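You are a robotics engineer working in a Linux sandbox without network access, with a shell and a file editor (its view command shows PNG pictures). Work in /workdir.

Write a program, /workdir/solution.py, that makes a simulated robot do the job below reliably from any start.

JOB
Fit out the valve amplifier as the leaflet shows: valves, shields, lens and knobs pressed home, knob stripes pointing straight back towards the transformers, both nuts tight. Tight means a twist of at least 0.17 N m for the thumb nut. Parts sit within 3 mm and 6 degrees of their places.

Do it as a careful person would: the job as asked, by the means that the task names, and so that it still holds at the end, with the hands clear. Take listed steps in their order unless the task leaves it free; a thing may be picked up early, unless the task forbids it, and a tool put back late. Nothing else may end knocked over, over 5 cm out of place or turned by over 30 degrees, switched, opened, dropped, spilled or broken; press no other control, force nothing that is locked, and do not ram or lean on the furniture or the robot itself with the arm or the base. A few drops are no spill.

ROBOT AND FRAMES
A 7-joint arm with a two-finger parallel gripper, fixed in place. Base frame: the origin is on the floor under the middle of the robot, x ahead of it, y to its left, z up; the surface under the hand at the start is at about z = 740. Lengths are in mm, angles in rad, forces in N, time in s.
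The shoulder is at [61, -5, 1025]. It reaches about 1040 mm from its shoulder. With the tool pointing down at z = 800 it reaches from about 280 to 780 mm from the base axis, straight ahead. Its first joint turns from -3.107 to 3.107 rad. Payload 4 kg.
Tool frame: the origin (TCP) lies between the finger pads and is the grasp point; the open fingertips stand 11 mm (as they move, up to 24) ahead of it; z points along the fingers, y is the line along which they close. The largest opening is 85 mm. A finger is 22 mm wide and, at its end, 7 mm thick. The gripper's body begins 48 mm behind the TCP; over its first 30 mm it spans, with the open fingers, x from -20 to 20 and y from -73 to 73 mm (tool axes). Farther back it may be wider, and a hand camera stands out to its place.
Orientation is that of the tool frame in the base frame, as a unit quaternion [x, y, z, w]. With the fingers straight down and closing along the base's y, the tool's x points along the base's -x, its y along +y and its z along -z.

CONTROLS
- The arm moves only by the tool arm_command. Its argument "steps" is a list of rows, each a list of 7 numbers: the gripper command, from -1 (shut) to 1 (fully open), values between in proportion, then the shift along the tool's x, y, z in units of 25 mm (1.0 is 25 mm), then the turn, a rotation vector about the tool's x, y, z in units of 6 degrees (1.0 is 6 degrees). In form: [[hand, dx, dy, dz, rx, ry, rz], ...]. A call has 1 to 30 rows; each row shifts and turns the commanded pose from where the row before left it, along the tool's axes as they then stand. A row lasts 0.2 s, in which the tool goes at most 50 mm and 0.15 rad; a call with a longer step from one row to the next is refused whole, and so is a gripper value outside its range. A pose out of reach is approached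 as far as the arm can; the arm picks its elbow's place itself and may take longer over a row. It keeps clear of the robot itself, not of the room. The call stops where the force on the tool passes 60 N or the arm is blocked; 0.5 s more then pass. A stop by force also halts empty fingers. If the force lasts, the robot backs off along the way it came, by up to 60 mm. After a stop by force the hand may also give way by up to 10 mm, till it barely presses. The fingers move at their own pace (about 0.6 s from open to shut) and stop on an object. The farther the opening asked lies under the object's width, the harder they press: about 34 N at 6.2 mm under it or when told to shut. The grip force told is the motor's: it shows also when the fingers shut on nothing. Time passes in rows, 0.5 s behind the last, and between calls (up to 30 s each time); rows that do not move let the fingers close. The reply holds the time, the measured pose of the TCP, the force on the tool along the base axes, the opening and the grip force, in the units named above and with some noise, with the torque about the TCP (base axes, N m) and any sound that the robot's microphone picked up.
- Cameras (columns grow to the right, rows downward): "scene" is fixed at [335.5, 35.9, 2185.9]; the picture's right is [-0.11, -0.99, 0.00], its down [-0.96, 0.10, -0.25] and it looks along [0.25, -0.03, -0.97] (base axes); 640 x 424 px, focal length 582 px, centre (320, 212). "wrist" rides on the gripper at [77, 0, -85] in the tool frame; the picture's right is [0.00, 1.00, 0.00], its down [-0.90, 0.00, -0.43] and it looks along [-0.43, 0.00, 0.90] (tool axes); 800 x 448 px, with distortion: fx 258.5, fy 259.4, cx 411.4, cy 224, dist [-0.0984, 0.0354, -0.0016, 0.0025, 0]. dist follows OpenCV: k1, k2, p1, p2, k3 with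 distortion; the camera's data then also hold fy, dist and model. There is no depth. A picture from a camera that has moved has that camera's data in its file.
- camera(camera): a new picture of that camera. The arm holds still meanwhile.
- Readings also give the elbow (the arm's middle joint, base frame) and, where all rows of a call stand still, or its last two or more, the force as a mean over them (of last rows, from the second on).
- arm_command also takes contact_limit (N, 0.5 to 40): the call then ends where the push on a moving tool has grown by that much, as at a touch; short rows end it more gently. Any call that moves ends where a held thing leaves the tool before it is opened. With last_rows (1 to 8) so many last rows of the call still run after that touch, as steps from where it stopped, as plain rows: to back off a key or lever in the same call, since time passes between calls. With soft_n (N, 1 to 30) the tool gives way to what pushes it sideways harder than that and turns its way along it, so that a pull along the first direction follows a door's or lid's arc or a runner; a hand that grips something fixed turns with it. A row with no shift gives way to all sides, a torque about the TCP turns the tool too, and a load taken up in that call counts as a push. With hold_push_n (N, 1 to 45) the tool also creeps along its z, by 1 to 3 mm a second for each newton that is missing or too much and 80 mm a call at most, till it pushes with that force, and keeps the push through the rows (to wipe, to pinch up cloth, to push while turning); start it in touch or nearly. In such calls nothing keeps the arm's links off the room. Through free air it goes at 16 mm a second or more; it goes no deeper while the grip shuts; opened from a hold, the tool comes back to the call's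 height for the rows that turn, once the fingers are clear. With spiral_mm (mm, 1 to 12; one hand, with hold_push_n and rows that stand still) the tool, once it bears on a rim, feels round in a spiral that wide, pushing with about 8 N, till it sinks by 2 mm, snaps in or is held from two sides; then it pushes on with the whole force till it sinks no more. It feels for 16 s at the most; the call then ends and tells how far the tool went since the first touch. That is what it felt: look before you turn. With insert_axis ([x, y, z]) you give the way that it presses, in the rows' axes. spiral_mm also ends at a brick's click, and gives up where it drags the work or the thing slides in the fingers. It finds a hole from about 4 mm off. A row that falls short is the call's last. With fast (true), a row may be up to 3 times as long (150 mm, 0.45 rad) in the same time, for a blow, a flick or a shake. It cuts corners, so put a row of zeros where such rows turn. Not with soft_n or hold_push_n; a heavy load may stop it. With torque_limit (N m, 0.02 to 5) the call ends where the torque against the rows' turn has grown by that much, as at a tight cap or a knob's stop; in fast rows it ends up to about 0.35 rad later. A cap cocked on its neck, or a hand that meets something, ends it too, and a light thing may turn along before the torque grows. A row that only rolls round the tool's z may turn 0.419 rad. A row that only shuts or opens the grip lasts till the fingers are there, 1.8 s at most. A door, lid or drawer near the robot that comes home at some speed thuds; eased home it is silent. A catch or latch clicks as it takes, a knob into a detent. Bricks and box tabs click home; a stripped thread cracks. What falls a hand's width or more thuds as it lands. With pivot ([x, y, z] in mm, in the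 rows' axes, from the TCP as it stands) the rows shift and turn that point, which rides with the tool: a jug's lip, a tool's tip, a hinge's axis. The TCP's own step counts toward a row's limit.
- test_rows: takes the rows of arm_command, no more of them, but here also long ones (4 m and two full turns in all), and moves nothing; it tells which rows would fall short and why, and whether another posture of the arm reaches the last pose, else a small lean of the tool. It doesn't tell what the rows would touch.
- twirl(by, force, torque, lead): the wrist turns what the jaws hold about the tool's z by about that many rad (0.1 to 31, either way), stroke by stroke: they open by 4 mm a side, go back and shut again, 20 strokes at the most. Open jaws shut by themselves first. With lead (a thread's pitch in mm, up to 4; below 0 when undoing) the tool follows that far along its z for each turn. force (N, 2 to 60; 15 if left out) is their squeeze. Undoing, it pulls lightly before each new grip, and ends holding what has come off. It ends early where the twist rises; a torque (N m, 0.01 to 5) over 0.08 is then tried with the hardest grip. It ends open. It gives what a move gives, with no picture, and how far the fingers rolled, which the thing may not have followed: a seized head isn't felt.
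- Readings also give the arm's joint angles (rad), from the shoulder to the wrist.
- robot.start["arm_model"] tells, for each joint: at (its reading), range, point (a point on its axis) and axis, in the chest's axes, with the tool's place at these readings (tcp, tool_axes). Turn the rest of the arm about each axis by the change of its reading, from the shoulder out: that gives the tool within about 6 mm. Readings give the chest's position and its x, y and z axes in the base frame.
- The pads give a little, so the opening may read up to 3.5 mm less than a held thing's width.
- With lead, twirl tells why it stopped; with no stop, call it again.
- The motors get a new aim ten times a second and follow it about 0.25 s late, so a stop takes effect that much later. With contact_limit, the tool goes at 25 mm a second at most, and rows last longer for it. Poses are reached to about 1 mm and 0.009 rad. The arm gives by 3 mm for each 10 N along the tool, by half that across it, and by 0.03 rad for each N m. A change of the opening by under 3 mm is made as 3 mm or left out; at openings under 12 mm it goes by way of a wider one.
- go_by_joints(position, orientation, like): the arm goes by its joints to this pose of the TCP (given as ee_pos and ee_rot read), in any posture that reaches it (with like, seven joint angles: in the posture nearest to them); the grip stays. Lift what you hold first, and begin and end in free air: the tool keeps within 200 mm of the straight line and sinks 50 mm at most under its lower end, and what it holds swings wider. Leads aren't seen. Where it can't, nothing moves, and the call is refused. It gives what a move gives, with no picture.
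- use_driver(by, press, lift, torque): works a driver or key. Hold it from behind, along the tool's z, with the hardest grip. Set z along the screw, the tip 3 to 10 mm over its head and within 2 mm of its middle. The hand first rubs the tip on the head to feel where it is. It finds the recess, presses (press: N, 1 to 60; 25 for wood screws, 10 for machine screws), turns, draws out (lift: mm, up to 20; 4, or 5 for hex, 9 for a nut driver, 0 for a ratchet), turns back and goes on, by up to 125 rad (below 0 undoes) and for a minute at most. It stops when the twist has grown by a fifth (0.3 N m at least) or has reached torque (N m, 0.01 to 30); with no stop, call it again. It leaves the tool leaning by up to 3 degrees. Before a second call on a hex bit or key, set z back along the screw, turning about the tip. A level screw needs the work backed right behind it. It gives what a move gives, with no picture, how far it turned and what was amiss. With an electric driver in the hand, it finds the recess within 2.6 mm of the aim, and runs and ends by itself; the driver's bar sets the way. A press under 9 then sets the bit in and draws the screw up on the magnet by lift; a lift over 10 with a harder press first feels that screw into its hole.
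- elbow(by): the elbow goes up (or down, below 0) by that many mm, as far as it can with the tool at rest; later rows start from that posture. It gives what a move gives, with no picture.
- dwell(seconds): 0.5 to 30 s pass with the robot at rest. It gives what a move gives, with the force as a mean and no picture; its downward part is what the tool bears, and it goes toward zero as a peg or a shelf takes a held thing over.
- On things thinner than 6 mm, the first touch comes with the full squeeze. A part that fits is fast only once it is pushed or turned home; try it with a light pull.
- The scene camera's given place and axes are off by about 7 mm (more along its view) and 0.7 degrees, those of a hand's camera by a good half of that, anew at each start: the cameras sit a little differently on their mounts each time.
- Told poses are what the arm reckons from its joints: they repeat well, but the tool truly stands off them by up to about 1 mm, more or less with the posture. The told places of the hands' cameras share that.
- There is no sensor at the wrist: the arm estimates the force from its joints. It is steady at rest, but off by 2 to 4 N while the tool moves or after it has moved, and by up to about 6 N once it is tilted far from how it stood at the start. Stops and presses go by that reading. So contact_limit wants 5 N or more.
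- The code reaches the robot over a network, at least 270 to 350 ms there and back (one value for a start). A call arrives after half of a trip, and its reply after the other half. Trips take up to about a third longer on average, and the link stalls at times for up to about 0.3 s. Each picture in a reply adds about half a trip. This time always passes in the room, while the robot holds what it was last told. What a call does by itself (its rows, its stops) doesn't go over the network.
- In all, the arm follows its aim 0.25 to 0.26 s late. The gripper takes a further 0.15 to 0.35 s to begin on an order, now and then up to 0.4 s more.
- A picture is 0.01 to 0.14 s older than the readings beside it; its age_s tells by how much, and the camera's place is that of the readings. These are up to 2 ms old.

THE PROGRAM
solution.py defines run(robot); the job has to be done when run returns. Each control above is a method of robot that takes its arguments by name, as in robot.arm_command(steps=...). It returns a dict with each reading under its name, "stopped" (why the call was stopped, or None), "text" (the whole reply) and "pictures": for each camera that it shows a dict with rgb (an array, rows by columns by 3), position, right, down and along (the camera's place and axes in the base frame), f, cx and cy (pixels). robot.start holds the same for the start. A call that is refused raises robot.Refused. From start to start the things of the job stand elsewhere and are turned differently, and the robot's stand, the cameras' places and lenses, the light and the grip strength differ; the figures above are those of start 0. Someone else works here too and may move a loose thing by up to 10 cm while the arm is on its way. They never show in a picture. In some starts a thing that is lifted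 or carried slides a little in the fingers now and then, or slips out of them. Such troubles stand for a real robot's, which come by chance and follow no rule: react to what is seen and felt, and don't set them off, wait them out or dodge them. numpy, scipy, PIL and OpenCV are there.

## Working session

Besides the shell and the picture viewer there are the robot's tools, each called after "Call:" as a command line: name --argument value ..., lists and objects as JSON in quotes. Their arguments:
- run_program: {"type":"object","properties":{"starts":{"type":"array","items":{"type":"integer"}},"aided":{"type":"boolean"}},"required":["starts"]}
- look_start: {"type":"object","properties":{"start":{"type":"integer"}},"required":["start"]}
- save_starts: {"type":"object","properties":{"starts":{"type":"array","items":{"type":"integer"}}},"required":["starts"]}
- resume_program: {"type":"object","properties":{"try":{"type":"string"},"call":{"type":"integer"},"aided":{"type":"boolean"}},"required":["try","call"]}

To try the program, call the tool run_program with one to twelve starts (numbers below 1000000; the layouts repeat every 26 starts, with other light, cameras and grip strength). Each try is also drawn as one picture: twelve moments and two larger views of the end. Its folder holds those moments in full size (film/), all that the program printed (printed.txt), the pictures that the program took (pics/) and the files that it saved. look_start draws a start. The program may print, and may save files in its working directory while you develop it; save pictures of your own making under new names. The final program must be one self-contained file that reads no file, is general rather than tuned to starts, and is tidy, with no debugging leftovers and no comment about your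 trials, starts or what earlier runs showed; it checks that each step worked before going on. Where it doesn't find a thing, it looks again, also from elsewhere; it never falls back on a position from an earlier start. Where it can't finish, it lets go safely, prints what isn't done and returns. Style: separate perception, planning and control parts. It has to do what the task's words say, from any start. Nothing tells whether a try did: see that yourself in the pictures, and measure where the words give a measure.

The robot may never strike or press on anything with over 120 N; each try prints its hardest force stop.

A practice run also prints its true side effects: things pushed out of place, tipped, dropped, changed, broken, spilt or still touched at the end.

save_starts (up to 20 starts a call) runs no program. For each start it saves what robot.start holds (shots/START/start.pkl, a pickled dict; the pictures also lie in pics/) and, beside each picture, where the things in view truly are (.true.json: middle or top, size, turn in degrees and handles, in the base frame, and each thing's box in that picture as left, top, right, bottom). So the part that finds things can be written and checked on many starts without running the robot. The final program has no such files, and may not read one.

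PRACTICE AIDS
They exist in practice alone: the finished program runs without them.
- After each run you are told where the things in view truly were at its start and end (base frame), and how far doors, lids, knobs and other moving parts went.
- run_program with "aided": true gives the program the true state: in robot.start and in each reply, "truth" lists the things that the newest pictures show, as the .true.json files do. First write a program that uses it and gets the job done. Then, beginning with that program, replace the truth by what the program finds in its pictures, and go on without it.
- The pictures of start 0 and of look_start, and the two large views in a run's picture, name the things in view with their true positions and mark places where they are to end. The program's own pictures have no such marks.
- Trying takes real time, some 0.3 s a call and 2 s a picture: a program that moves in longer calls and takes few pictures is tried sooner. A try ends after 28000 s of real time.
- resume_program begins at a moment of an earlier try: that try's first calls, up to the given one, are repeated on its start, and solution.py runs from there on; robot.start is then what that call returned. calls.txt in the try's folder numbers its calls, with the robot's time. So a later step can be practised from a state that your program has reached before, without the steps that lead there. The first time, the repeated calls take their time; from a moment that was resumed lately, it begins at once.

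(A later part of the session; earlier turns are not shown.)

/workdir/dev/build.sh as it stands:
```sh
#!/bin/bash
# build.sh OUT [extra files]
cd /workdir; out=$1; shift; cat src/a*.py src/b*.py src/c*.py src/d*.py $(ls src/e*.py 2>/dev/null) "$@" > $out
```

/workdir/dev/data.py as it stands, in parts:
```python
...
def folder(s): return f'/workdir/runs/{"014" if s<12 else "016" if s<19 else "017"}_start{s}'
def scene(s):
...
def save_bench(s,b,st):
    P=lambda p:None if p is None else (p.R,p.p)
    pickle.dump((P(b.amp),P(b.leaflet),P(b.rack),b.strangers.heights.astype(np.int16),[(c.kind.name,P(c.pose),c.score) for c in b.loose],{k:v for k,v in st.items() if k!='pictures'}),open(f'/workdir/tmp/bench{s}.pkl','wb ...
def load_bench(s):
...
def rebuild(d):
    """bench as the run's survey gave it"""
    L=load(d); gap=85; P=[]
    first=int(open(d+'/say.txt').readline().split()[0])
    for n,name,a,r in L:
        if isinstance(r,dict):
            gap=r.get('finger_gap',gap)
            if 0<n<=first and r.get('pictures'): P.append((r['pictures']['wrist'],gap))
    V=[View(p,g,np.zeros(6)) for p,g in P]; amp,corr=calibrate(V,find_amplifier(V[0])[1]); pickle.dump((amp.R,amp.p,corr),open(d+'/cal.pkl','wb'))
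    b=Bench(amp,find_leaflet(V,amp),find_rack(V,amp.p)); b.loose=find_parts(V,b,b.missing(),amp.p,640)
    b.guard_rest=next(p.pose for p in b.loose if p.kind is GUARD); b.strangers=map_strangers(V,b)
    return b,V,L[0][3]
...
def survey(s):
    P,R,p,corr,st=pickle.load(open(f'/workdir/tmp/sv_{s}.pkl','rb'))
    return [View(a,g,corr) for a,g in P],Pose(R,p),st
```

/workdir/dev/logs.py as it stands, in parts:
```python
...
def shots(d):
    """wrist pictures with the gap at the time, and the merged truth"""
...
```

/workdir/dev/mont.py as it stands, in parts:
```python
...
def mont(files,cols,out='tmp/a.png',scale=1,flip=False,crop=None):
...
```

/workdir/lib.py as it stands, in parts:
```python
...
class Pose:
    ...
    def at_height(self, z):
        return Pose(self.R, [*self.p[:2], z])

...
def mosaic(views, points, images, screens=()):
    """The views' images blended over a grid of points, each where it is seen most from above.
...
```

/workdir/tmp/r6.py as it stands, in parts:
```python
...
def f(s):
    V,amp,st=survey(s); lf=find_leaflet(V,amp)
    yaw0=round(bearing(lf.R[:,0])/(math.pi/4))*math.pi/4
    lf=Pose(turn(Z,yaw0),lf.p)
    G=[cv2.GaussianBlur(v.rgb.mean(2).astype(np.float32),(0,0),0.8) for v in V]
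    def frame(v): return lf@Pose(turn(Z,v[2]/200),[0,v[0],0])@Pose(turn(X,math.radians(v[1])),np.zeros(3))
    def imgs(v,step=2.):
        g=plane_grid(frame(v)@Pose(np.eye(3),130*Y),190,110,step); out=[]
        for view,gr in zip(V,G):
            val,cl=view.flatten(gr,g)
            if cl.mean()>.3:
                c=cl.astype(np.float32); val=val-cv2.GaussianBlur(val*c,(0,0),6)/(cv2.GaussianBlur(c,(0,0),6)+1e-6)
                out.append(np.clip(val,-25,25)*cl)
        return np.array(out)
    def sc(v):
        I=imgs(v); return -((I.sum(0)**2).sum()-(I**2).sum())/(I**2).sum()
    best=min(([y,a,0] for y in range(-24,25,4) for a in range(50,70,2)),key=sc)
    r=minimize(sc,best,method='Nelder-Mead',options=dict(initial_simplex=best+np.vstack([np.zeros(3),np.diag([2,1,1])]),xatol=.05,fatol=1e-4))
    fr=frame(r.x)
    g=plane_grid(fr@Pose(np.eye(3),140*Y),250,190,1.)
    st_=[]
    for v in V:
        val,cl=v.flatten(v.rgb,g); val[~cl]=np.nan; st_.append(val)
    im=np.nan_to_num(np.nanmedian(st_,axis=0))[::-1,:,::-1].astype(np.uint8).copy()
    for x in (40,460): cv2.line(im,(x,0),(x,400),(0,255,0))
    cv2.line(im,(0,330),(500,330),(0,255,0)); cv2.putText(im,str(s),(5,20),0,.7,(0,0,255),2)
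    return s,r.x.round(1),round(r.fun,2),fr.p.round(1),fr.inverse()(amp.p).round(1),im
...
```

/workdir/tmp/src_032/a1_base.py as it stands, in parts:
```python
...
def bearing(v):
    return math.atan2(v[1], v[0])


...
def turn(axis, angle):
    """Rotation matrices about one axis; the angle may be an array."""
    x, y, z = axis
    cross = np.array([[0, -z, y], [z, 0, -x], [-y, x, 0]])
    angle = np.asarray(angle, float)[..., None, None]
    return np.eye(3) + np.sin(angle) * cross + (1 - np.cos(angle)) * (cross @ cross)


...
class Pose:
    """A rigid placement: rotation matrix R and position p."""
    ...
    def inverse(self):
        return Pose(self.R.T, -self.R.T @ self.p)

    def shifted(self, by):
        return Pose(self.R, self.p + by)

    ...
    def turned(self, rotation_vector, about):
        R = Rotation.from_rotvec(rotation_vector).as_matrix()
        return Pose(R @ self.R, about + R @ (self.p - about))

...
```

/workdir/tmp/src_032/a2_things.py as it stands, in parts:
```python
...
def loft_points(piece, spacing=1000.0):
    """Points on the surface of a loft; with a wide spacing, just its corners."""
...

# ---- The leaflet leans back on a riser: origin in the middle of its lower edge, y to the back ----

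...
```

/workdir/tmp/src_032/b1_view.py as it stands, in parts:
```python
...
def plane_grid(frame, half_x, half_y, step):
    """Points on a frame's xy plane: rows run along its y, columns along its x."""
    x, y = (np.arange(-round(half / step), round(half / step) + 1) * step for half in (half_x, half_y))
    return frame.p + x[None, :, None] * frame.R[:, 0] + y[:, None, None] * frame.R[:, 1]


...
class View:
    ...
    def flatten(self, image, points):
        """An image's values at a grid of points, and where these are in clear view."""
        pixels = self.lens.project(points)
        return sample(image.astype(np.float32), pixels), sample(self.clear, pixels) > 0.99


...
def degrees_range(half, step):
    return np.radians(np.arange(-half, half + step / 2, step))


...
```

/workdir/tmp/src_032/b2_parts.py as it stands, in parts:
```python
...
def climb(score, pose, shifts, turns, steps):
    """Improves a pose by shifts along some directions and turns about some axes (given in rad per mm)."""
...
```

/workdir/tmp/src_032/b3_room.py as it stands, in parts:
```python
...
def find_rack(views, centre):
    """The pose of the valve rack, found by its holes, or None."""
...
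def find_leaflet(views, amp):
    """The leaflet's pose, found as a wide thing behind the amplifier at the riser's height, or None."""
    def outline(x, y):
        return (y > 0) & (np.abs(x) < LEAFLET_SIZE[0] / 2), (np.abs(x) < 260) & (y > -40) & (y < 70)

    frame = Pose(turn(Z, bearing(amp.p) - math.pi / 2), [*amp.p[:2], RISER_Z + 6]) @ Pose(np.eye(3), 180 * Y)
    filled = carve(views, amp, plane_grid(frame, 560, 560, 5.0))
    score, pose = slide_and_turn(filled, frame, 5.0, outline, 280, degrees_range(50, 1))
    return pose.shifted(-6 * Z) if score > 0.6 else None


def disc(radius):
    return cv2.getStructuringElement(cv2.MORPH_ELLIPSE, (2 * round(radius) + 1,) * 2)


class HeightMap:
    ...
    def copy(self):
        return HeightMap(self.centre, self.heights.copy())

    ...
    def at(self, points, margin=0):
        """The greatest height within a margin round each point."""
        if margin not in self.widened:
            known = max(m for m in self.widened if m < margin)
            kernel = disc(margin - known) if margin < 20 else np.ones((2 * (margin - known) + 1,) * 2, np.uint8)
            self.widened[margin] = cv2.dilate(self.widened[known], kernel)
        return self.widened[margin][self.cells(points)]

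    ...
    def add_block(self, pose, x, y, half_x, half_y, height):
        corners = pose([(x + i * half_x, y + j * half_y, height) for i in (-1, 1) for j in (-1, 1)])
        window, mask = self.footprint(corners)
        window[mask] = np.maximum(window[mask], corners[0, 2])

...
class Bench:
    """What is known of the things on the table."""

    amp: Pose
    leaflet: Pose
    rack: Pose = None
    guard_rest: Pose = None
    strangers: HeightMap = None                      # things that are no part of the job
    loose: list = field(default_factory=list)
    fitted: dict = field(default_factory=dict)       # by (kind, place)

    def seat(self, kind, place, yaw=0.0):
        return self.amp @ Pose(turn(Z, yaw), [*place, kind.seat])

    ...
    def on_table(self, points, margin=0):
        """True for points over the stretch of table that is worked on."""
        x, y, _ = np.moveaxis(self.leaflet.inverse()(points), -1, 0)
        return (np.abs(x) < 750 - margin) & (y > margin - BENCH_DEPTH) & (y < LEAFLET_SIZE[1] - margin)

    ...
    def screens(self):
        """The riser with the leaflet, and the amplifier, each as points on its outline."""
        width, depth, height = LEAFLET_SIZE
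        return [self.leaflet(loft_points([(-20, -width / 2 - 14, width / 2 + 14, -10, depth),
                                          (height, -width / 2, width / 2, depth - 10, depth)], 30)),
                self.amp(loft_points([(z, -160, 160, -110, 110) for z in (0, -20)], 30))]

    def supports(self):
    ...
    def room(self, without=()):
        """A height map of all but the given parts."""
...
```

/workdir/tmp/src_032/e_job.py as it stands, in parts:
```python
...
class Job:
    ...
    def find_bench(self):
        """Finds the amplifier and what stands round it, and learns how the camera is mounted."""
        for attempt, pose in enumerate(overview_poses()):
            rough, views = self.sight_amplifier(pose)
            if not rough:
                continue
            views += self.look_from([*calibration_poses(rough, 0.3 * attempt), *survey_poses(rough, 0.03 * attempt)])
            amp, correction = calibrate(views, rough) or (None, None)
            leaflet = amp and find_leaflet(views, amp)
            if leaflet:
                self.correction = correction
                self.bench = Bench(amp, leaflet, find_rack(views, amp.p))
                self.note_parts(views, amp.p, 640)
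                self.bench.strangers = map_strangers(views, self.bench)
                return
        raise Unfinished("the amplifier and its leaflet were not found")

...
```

View /workdir/tmp/a.png

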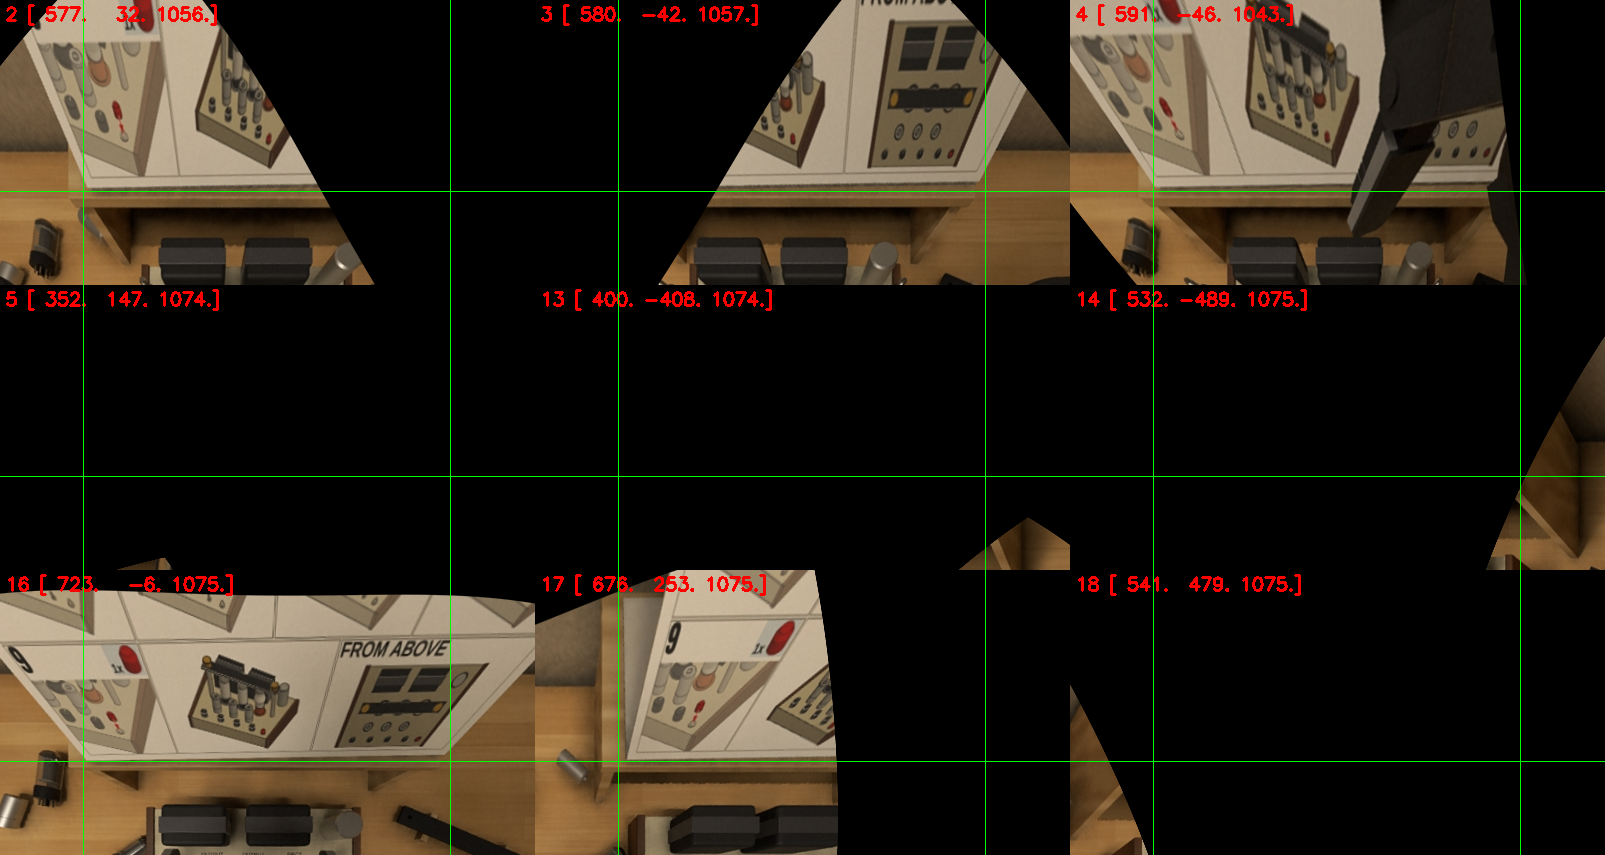

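```bash
cd /workdir && cat > tmp/r8.py <<'E'
import sys; sys.path.insert(0,'.')
from dev.data import *
from multiprocessing import Pool
from scipy.optimize import minimize
def f(s):
    V,amp,st=survey(s); lf=find_leaflet(V,amp)
    B=[np.log(cv2.GaussianBlur(v.rgb.mean(2).astype(np.float32),(0,0),0.6)+8) for v in V]
    def sc(poses,gap,w=213,z=-12):
        t=np.linspace(0,1,30)[:,None]
        pts=np.vstack([(2*t-1)*200*X+z*Z,-w*X-(18+60*t)*Z,w*X-(18+60*t)*Z]); out=np.repeat([Z,-X,X],30,axis=0)
        band=(pts+out*np.linspace(-gap,gap,6)[:,None,None]).reshape(-1,3)
        band=np.array([p(band) for p in poses]); tot=0
        for v,b in zip(V,B):
            val,cl=(a.reshape(len(poses),6,-1) for a in v.flatten(b,band))
            tot+=(np.clip(val[:,3:].mean(1)-val[:,:3].mean(1),-.4,.4)*cl.all(1)).sum(1)
        return tot
    c=[lf@Pose(turn(Z,a),[x,y,0]) for x in range(-24,25,4) for y in range(-36,13,3) for a in degrees_range(3,1.5)]
    S=sc(c,5); pose=c[S.argmax()]
    pose=climb(lambda ps:sc(ps,4),pose,[X,Y],[Z/200],(2,2,1))
    def un(v): return pose.turned(Z*v[2]/200,pose.p).shifted([v[0],v[1],0])
    r=minimize(lambda v:-sc([un(v)],3,213+v[3],-12+v[4])[0],np.zeros(5),method='Nelder-Mead',options=dict(initial_simplex=np.vstack([np.zeros(5),2*np.eye(5)]),xatol=.1,fatol=1e-2))
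    g=plane_grid(pose@Pose(turn(X,math.pi/2),-50*Z),260,80,1.)
    st_=[]
    for v in V:
        val,cl=v.flatten(v.rgb,g); val[~cl]=np.nan; st_.append(val)
    im=(1.5*np.nan_to_num(np.nanmedian(st_,axis=0))).clip(0,255)[::-1,:,::-1].astype(np.uint8).copy()
    for x in (260-225,260+225): cv2.line(im,(x,0),(x,20),(0,255,0)); cv2.line(im,(x,145),(x,160),(0,255,0))
    cv2.line(im,(0,30),(20,30),(0,255,0)); cv2.line(im,(0,140),(20,140),(0,255,0)); cv2.putText(im,str(s),(55,20),0,.7,(0,0,255),2)
    return s,lf.inverse()(pose.p).round(1),round(math.degrees(bearing(pose.R[:,0])),1),r.x.round(1),round(S.max()),round(-r.fun),pose.inverse()(amp.p).round(1),im
import warnings; warnings.simplefilter('ignore')
with Pool(4) as p: R=p.map(f,(0,2,5,7,8,10,23,1,3,4,6,9,11,12,13))
for r in R: print(*r[:-1])
mont([r[-1] for r in R],3)
E
time python tmp/r8.py
```

```text
0 [19.1 -0.9  0. ] -88.1 [ 1.8  2.4 -7.1  6.6 -4.4] 133 165 [ -30.6 -136.4  -58. ]
2 [15.4 -7.8  0. ] -89.6 [ 3.4 -3.2 -1.   7.3 -5.4] 143 164 [ -13.7 -148.3  -57.7]
5 [12.8 -2.5  0. ] -90.0 [ 2.6 -2.5  0.2  3.9 -4.7] 120 143 [  -9.2 -149.6  -57.9]
7 [14.6 -6.4  0. ] -89.4 [ 4.4 -1.2 -1.   6.3 -6.4] 127 164 [ -15.4 -149.   -57.9]
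8 [15.9 -5.9  0. ] -90.6 [ 2.8 -4.9  2.   6.6 -5.5] 126 157 [  -7.9 -149.3  -58.2]
10 [-6.2 -0.7  0. ] -91.0 [ 3.7 -8.1  2.7  8.3 -6. ] 123 145 [  10.3 -216.4  -58.6]
23 [-16.7   1.6   0. ] -89.6 [ 3.7  1.3 -2.3  1.1 -7.3] 111 119 [  -8.9 -222.3  -58.1]
1 [24.5  1.5  0. ] -88.8 [ 2.6  1.4 -4.3  7.  -5.1] 117 151 [ -19.2 -148.4  -58.1]
3 [20.8 -9.6  0. ] -91.3 [ 5.4  8.   4.6 -8.3 -6.6] 125 200 [  -4.7 -147.   -58.2]
4 [15.8 -2.7  0. ] -89.7 [ 4.6 -0.3 -0.9  6.3 -5.7] 114 145 [ -15.4 -147.8  -58. ]
6 [ 3.8 -2.6  0. ] -91.6 [ 5.4  6.6  6.2 -8.  -6. ] 142 210 [  -2.5 -147.2  -58.2]
9 [-3.9 -1.7  0. ] -89.6 [ 2.8 -3.1 -0.9  7.4 -6.1] 117 154 [ -13.2 -150.2  -57.9]
11 [ 8.8 -2.1  0. ] -90.4 [ 2.5  9.   1.7 -8.2 -5.3] 128 180 [  -7.6 -150.1  -58.4]
12 [17.8 -0.4  0. ] -136.7 [ 9.3  0.7  6.1 -8.6 -6.5] 123 184 [  -3.  -146.5  -58.2]
13 [ 7.2 -3.1  0. ] -90.6 [ 4.1 -5.7  2.1  8.6 -5.4] 153 191 [  37.1 -273.6  -57.9]
real	0m20.128s
user	0m35.497s
sys	0m3.250s
```

View /workdir/tmp/a.png

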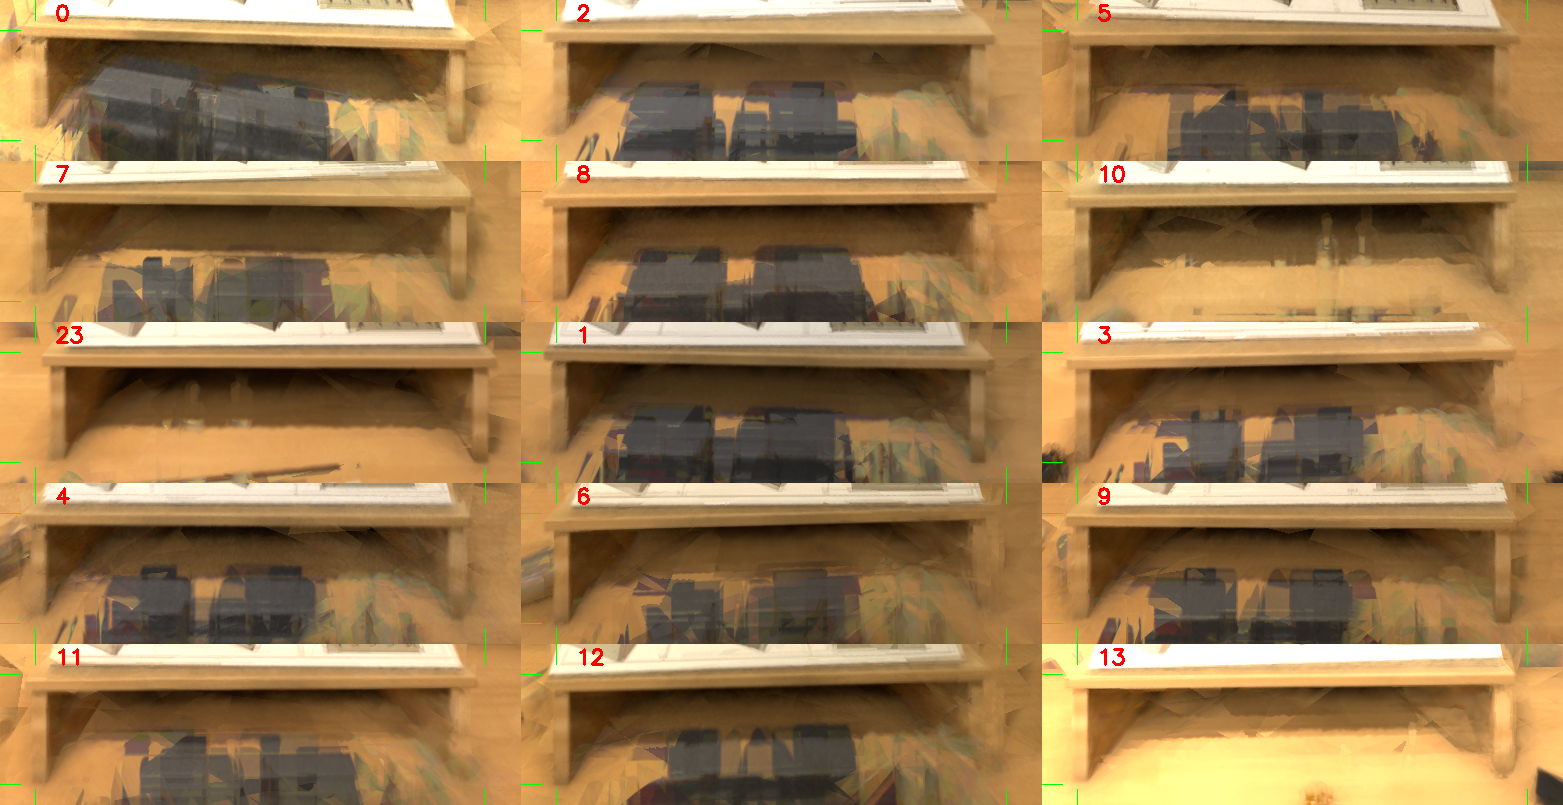

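```bash
cd /workdir && sed -i 's/w=213,z=-12/w=204,z=-16/; s/213+v\[3\],-12+v\[4\]/204+v[3],-16+v[4]/; s/(2\*t-1)\*200/(2*t-1)*195/; s/(18+60\*t)/(20+60*t)/g' tmp/r8.py && python tmp/r8.py
```

```text
0 [2.1 0.9 0. ] -89.9 [ 1.   0.2 -0.1  0.9 -2.2] 201 209 [  -9.3 -139.4  -58. ]
2 [ 3.  -4.3  0. ] -89.8 [ 0.3  0.1 -0.2 -0.2 -1.5] 217 209 [  -0.8 -151.5  -57.7]
5 [ 3.6 -0.9  0. ] -90.0 [ 1.2  0.6 -0.3  0.9 -1.6] 183 182 [  -0.3 -151.6  -57.9]
7 [ 1.5 -3.   0. ] -90.0 [ 0.3  0.4  0.   0.2 -1.5] 199 206 [  -0.7 -152.   -57.9]
8 [ 6.4 -3.6  0. ] -90.0 [ 0.5  0.1  0.1  0.9 -1.8] 186 193 [  -0.  -151.8  -58.2]
10 [-15.6   2.    0. ] -90.2 [ 1.4 -0.8  0.2  0.4 -2.6] 170 178 [  16.6 -219.3  -58.6]
23 [-9.1  2.8  0. ] -89.7 [ 0.5  0.  -0.5  1.1 -1.2] 168 165 [ -15.9 -223.7  -58.1]
1 [8.  4.5 0. ] -89.9 [ 1.  -0.2  0.1  0.8 -2.4] 193 194 [   0.2 -151.3  -58.1]
3 [12.9 -4.8  0. ] -90.0 [ 0.6 -0.1  0.3  0.6 -2.3] 204 202 [   0.  -151.7  -58.2]
4 [1.2 1.2 0. ] -90.0 [ 0.6  0.1 -0.   0.4 -1.9] 190 183 [  -0.2 -151.9  -58. ]
6 [-2.7  2.2  0. ] -90.1 [ 0.6  0.4  0.3  1.1 -1.9] 216 215 [  -0.2 -152.1  -58.2]
9 [-15.7  -0.1   0. ] -89.9 [ 0.5  0.3 -0.1  0.8 -1.5] 202 196 [  -0.4 -151.9  -57.9]
11 [-0.5 -0.3  0. ] -90.0 [ 0.8 -0.4  0.3  1.1 -1.9] 191 182 [   0.6 -152.1  -58.4]
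12 [10.7  5.1  0. ] -134.9 [ 0.6 -0.4 -0.1  0.7 -2.8] 187 185 [  -0.4 -151.8  -58.2]
13 [-3.6  0.7  0. ] -89.9 [ 0.6  0.1 -0.1  0.3 -1.5] 246 256 [  44.7 -277.6  -57.9]
```

View /workdir/tmp/a.png

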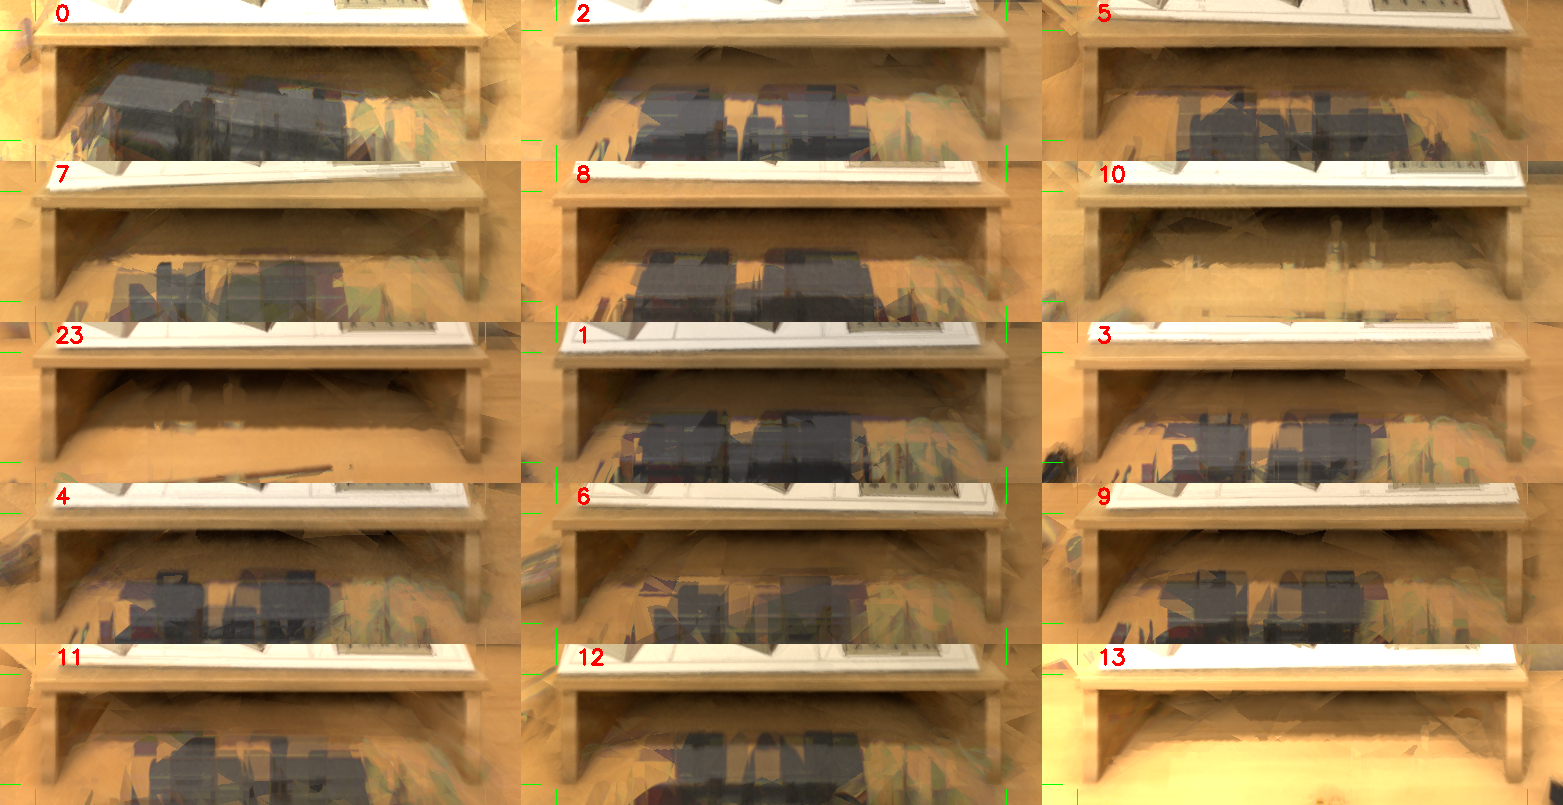

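```bash
cd /workdir && python - <<'E'
import re
p='src/a2_things.py'; s=open(p).read()
i=s.index('# ---- The leaflet leans back')
s=s[:i]+'''# ---- The riser: origin over the front of its legs, in the middle of its top, y to the back ----

RISER_Z = 850.0
RISER_HALF_WIDTH, RISER_OVERHANG = 226.0, 6.0
RISER_OPENING = (204.0, 17.0)       # the half width between its legs, and how far under its top that begins
LEAFLET_SIZE = (420.0, 148.0, 262.0)        # it leans back on the riser
BENCH_DEPTH, WALL_DEPTH = 545.0, 200.0      # the table before the riser, and the wall behind its front

'''
open(p,'w').write(s)
p='src/b3_room.py'; s=open(p).read()
s=s.replace('''    """The leaflet's pose, found as a wide thing behind the amplifier at the riser's height, or None."""''','''    """The rough pose of the leaflet's lower edge, found as a wide thing behind the amplifier, or None."""''')
s=s.replace('''def disc(radius):''','''def fit_riser(views, leaflet):
    """The pose of the riser under the leaflet, fitted to the edges of the shadow between its legs."""
    (half, drop), t = RISER_OPENING, np.linspace(0, 1, 30)[:, None]
    legs = [side * half * X - (drop + 3 + 60 * t) * Z for side in (-1, 1)]
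    edges = np.vstack([(2 * t - 1) * (half - 9) * X - drop * Z, *legs])
    band = (edges + np.repeat([Z, -X, X], len(t), axis=0) * np.linspace(-4.5, 4.5, 6)[:, None, None]).reshape(-1, 3)
    lights = [np.log(cv2.GaussianBlur(view.rgb.mean(axis=2), (0, 0), 0.6) + 8) for view in views]

    def contrast(poses):
        points, total = np.array([pose(band) for pose in poses]), 0
        for view, light in zip(views, lights):
            values, clear = (layer.reshape(len(poses), 2, 3, -1) for layer in view.flatten(light, points))
            steps = np.diff(values.mean(axis=2), axis=1)[:, 0]
            total += np.sum(steps.clip(-0.4, 0.4) * clear.all(axis=(1, 2)), axis=1)
        return total

    poses = [leaflet @ Pose(turn(Z, yaw), [x, y, 0])
             for x in range(-28, 29, 4) for y in range(-21, 22, 3) for yaw in degrees_range(4.5, 1.5)]
    return climb(contrast, poses[contrast(poses).argmax()], [X, Y], [Z / half], (2, 2, 1))


def disc(radius):''')
s=s.replace("    leaflet: Pose\n","    riser: Pose\n")
s=s.replace('''        x, y, _ = np.moveaxis(self.leaflet.inverse()(points), -1, 0)
        return (np.abs(x) < 750 - margin) & (y > margin - BENCH_DEPTH) & (y < LEAFLET_SIZE[1] - margin)''','''        x, y, _ = np.moveaxis(self.riser.inverse()(points), -1, 0)
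        return (np.abs(x) < 750 - margin) & (y > margin - BENCH_DEPTH) & (y < WALL_DEPTH - 7 - margin)''')
s=s.replace('''        width, depth, height = LEAFLET_SIZE
        return [self.leaflet(loft_points([(-20, -width / 2 - 14, width / 2 + 14, -10, depth),
                                          (height, -width / 2, width / 2, depth - 10, depth)], 30)),''','''        (_, depth, height), half = LEAFLET_SIZE, RISER_HALF_WIDTH
        return [self.riser(loft_points([(-20, -half, half, -10, WALL_DEPTH),
                                        (height, -half, half, depth - 10, depth)], 30)),''')
s=s.replace('''        width, depth, height = LEAFLET_SIZE
        room.add_block(self.leaflet, 0, depth / 2, width / 2 + 13, depth / 2 + 6, 2)
        for y in np.arange(0, depth + 4, 4):
            room.add_block(self.leaflet, 0, y, width / 2 + 3, 6, y * height / depth + 6)
''','''        _, depth, height = LEAFLET_SIZE
        for y in np.arange(-RISER_OVERHANG, WALL_DEPTH, 4):
            room.add_block(self.riser, 0, y + 2, RISER_HALF_WIDTH, 2, min((y + 10) / depth, 1) * height)
        room.add_block(self.riser, 0, WALL_DEPTH + 100, 900, 100, 800)
''')
open(p,'w').write(s)
p='src/e_job.py'; s=open(p).read()
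s=s.replace("Bench(amp, leaflet, find_rack(views, amp.p))","Bench(amp, fit_riser(views, leaflet), find_rack(views, amp.p))")
open(p,'w').write(s)
E
sed -i 's/P(b.leaflet)/P(b.riser)/; s/Bench(amp,find_leaflet(V,amp),/Bench(amp,fit_riser(V,find_leaflet(V,amp)),/' dev/data.py; dev/build.sh lib.py; cat tmp/u2.py; cat > tmp/r9.py <<'E'
import sys; sys.path.insert(0,'.')
from dev.data import *
from multiprocessing import Pool
def f(s):
    V,amp,parts,T,st=scene(s); lf=find_leaflet(V,amp)
    t=time.process_time(); r=fit_riser(V,lf); t=time.process_time()-t
    g=plane_grid(r.at_height(740)@Pose(np.eye(3),-150*Y),800,480,4.)
    im=mosaic(V,g,lambda v:list(v.rgb.transpose(2,0,1).astype(np.float32))).transpose(1,2,0)[...,::-1].astype(np.uint8).copy()
    b=Bench(amp,r); h=b.room().at(g)
    im[cv2.morphologyEx((h>800).astype(np.uint8),cv2.MORPH_GRADIENT,np.ones((2,2)))>0]=(0,255,0)
    im=im[::-1].copy(); cv2.putText(im,str(s),(5,20),0,.7,(0,0,255),2)
    return s,round(t,1),lf.inverse()(r.p).round(1),round(math.degrees(bearing(r.R[:,0])),1),r.inverse()(amp.p).round(1),im
import time
with Pool(4) as p: R=p.map(f,[s for s in range(26) if os.path.exists(folder(s))])
for r in R: print(*r[:-1])
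mont([r[-1] for r in R],4)
E
python tmp/r9.py
```

```text
import sys,time; sys.path.insert(0,'.')
from dev.data import *
out={}
for s in map(int,sys.argv[1:]):
    V,amp,parts,T,st=scene(s); t0=time.time()
    b=Bench(amp,find_leaflet(V,amp),find_rack(V,amp.p))
    b.loose=find_parts(V,b,[k for k in LEAFLET_ORDER for _ in k.places],amp.p,640)
    b.strangers=map_strangers(V,b)
    line=f'{s} n={len(b.loose)} {time.time()-t0:.0f}s:'
    for c in b.loose:
        m=[(np.linalg.norm(np.array(t['centre'])-c.pose.p),t) for kk,p,t in parts if kk is c.kind]
        d,t=min(m,key=lambda x:x[0]) if m else (99,None)
        odd=c.kind.lying and abs(c.pose.p[2]-740-c.kind.lying[0])>.01
        if (d>2.5 and not(c.kind is NUT and d>20)) or c.score<.6 or odd: line+=f' {c.kind.name[:5]} {c.score:.2f} d{d:.1f}'+(f' tilt{math.degrees(angle_between(c.pose.axis,Z)):.0f}/{t["tilt"]}' if odd else '')+';'
    print(line)
    save_bench(s,b,st)multiprocessing.pool.RemoteTraceback: 
"""
Traceback (most recent call last):
  File "/workdir/tmp/r9.py", line 5, in f
    V,amp,parts,T,st=scene(s); lf=find_leaflet(V,amp)
                     ~~~~~^^^
  File "/workdir/dev/data.py", line 11, in scene
    V=[View(p_,g,np.zeros(6)) for p_,g in P]; amp,corr=calibrate(V,find_amplifier(V[0])[1]); pickle.dump((amp.R,amp.p,corr),open(f,'wb'))
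                                              ^^^^^^^^
TypeError: cannot unpack non-iterable NoneType object
"""

The above exception was the direct cause of the following exception:

Traceback (most recent call last):
  File "/workdir/tmp/r9.py", line 14, in <module>
    with Pool(4) as p: R=p.map(f,[s for s in range(26) if os.path.exists(folder(s))])
                         ~~~~~^^^^^^^^^^^^^^^^^^^^^^^^^^^^^^^^^^^^^^^^^^^^^^^^^^^^^^^
TypeError: cannot unpack non-iterable NoneType object
```

View /workdir/tmp/a.png

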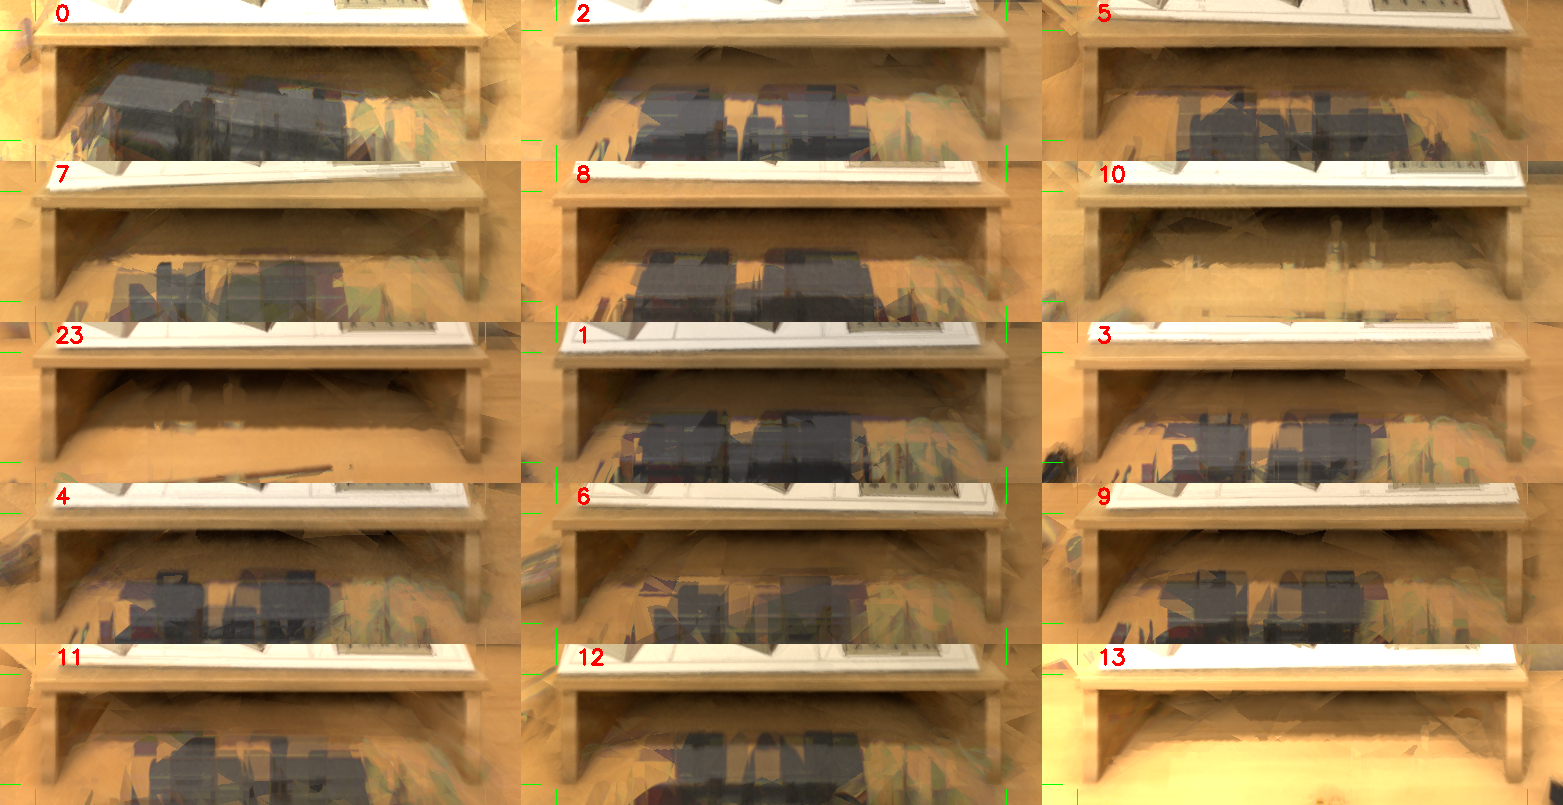

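```bash
cd /workdir && sed -i 's/V,amp,parts,T,st=scene(s); lf=/V,amp,*_=(survey if s==13 else scene)(s); lf=/' tmp/r9.py && python tmp/r9.py
```

```text
multiprocessing.pool.RemoteTraceback: 
"""
Traceback (most recent call last):
  File "/workdir/tmp/r9.py", line 5, in f
    V,amp,*_=(survey if s==13 else scene)(s); lf=find_leaflet(V,amp)
             ~~~~~~~~~~~~~~~~~~~~~~~~~~~~^^^
  File "/workdir/dev/data.py", line 11, in scene
    V=[View(p_,g,np.zeros(6)) for p_,g in P]; amp,corr=calibrate(V,find_amplifier(V[0])[1]); pickle.dump((amp.R,amp.p,corr),open(f,'wb'))
                                              ^^^^^^^^
TypeError: cannot unpack non-iterable NoneType object
"""

The above exception was the direct cause of the following exception:

Traceback (most recent call last):
  File "/workdir/tmp/r9.py", line 14, in <module>
    with Pool(4) as p: R=p.map(f,[s for s in range(26) if os.path.exists(folder(s))])
                         ~~~~~^^^^^^^^^^^^^^^^^^^^^^^^^^^^^^^^^^^^^^^^^^^^^^^^^^^^^^^
TypeError: cannot unpack non-iterable NoneType object
```

View /workdir/tmp/a.png

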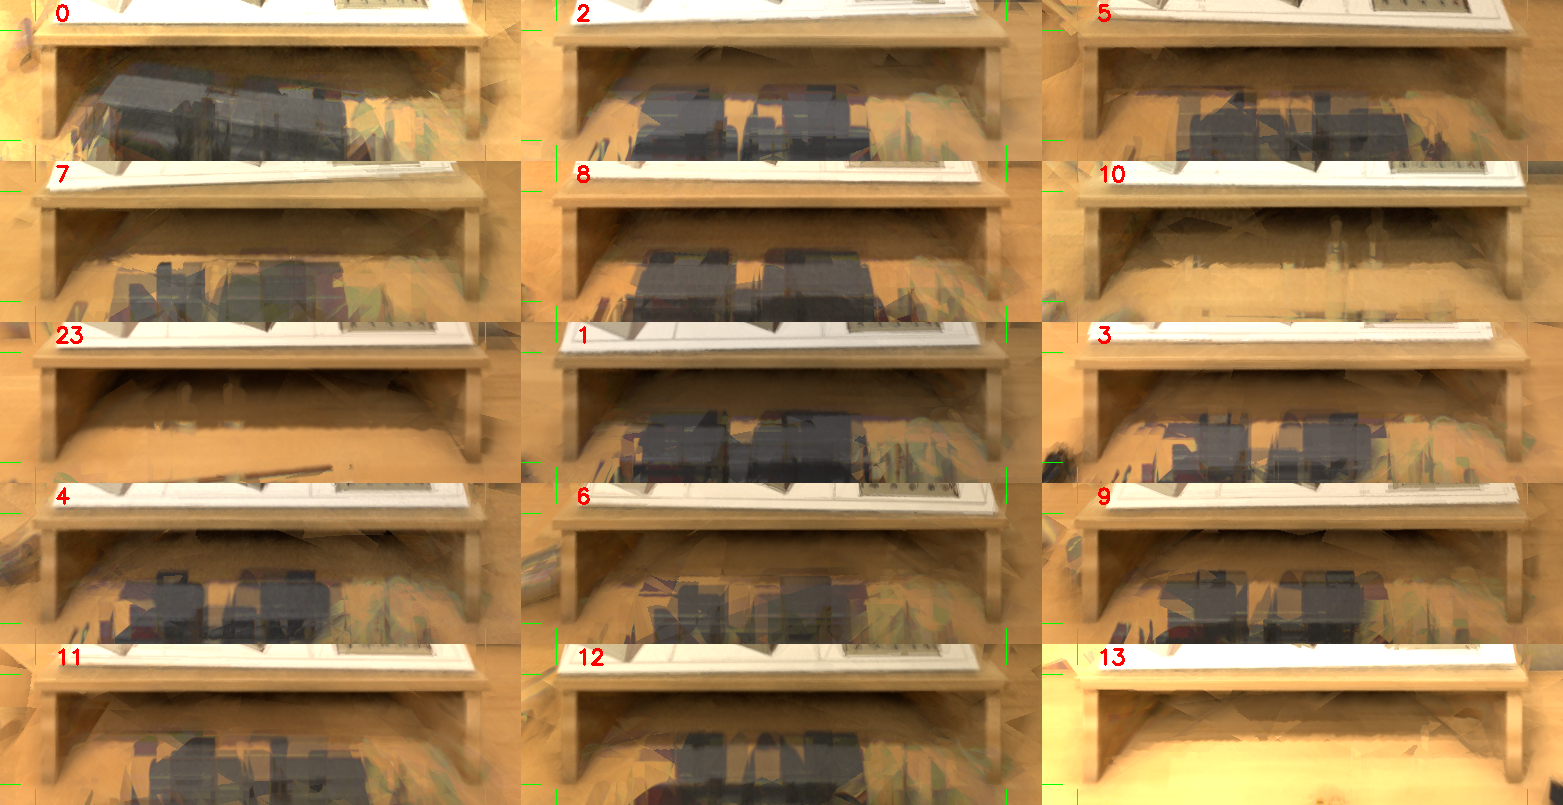

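```bash
cd /workdir && ls tmp/cal*.pkl | tr '\n' ' '; cat tmp/dry.sh; python - <<'E'
import sys; sys.path.insert(0,'.')
from dev.data import *
for s in range(26):
    if not os.path.exists(f'tmp/cal{s}.pkl'):
        P,T,st=shots(folder(s)); print(s,len(P),open(folder(s)+'/printed.txt').read()[-300:])
E
```

```text
tmp/cal.pkl tmp/cal0.pkl tmp/cal1.pkl tmp/cal10.pkl tmp/cal11.pkl tmp/cal12.pkl tmp/cal13.pkl tmp/cal14.pkl tmp/cal15.pkl tmp/cal16.pkl tmp/cal18.pkl tmp/cal19.pkl tmp/cal2.pkl tmp/cal20.pkl tmp/cal21.pkl tmp/cal22.pkl tmp/cal23.pkl tmp/cal24.pkl tmp/cal25.pkl tmp/cal3.pkl tmp/cal4.pkl tmp/cal5.pkl tmp/cal6.pkl tmp/cal7.pkl tmp/cal8.pkl tmp/cal9.pkl cd /workdir; dev/build.sh lib.py && export OMP_NUM_THREADS=1 OPENBLAS_NUM_THREADS=1 && (timeout 570 python tmp/p1.py 0 1 2 3 4 5 6 7 8 9 10 11 12 > tmp/o1.txt 2>&1 & timeout 570 python tmp/p1.py 13 14 15 16 18 19 20 21 22 23 24 25 > tmp/o2.txt 2>&1; wait; cat tmp/o1.txt tmp/o2.txt)
17 17 swing False [-0.59 -0.25 -0.18  2.05 -0.2   0.69  0.25] [-0.51  0.44 -1.12  1.57  0.4   1.38  2.49]
swing False [ 1.68  0.34 -0.    1.8   0.12  0.56 -0.24] [ 1.52  0.04 -0.08  2.17  0.18  0.56 -0.36]
```

```bash
cd /workdir && sed -i 's/if os.path.exists(folder(s))/if s!=17/' tmp/r9.py && python tmp/r9.py && echo done
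```

```text
0 1.4 [2.9 1.1 0. ] -89.9 [  -9.4 -139.5  -58. ]
1 1.2 [10.   4.7  0. ] -89.9 [  -0.1 -151.9  -58.2]
2 1.3 [ 2.3 -3.6  0. ] -89.7 [  -1.  -151.7  -57.6]
3 1.5 [13.7 -4.8  0. ] -90.0 [  -0.8 -151.8  -58.3]
4 1.4 [-0.1  1.9  0. ] -89.9 [  -0.3 -152.1  -58. ]
5 1.4 [ 3.4 -0.5  0. ] -89.9 [  -0.7 -151.8  -58.1]
6 1.2 [-3.2  2.6  0. ] -90.0 [  -0.3 -152.3  -58. ]
7 1.4 [ 1.7 -2.5  0. ] -90.0 [  -0.7 -152.4  -57.9]
8 1.0 [ 8.  -3.1  0. ] -90.0 [  -0.  -151.9  -58.1]
9 1.2 [-16.   -0.4   0. ] -89.9 [  -0.7 -152.2  -57.9]
10 1.0 [-13.3   3.5   0. ] -90.0 [  15.1 -220.5  -58.4]
11 1.0 [-0.8 -0.1  0. ] -89.9 [   0.1 -152.3  -58.4]
12 1.0 [10.8  5.   0. ] -134.9 [  -0.7 -151.9  -58.2]
13 1.1 [-3.6  0.9  0. ] -90.0 [  44.8 -277.8  -57.9]
14 1.2 [ 0.8 -5.1  0. ] -89.9 [  -0.2 -151.9  -57.7]
15 1.0 [1.5 1.9 0. ] -90.0 [   0.1 -152.3  -58.2]
16 1.1 [ 2.  -5.2  0. ] -89.8 [   0.4 -151.7  -58.1]
18 1.4 [13.1 -5.9  0. ] -90.0 [  -0.  -151.9  -57.7]
19 1.2 [-16.    5.7   0. ] -89.9 [  -0.3 -152.   -58. ]
20 1.2 [3.3 3.4 0. ] -89.9 [  -0.9 -152.8  -58. ]
21 1.1 [-3.1 -3.1  0. ] -89.9 [  -0.1 -151.9  -58. ]
22 1.4 [1.2 1.  0. ] -89.9 [  -0.4 -152.2  -57.9]
23 1.1 [-8.7  3.   0. ] -89.8 [ -15.8 -223.7  -58. ]
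24 1.4 [-0.2  0.9  0. ] -89.9 [   0.8 -152.4  -57.9]
25 1.2 [-14.5   6.3   0. ] -89.9 [ -27.6 -300.9  -58.2]
done
```

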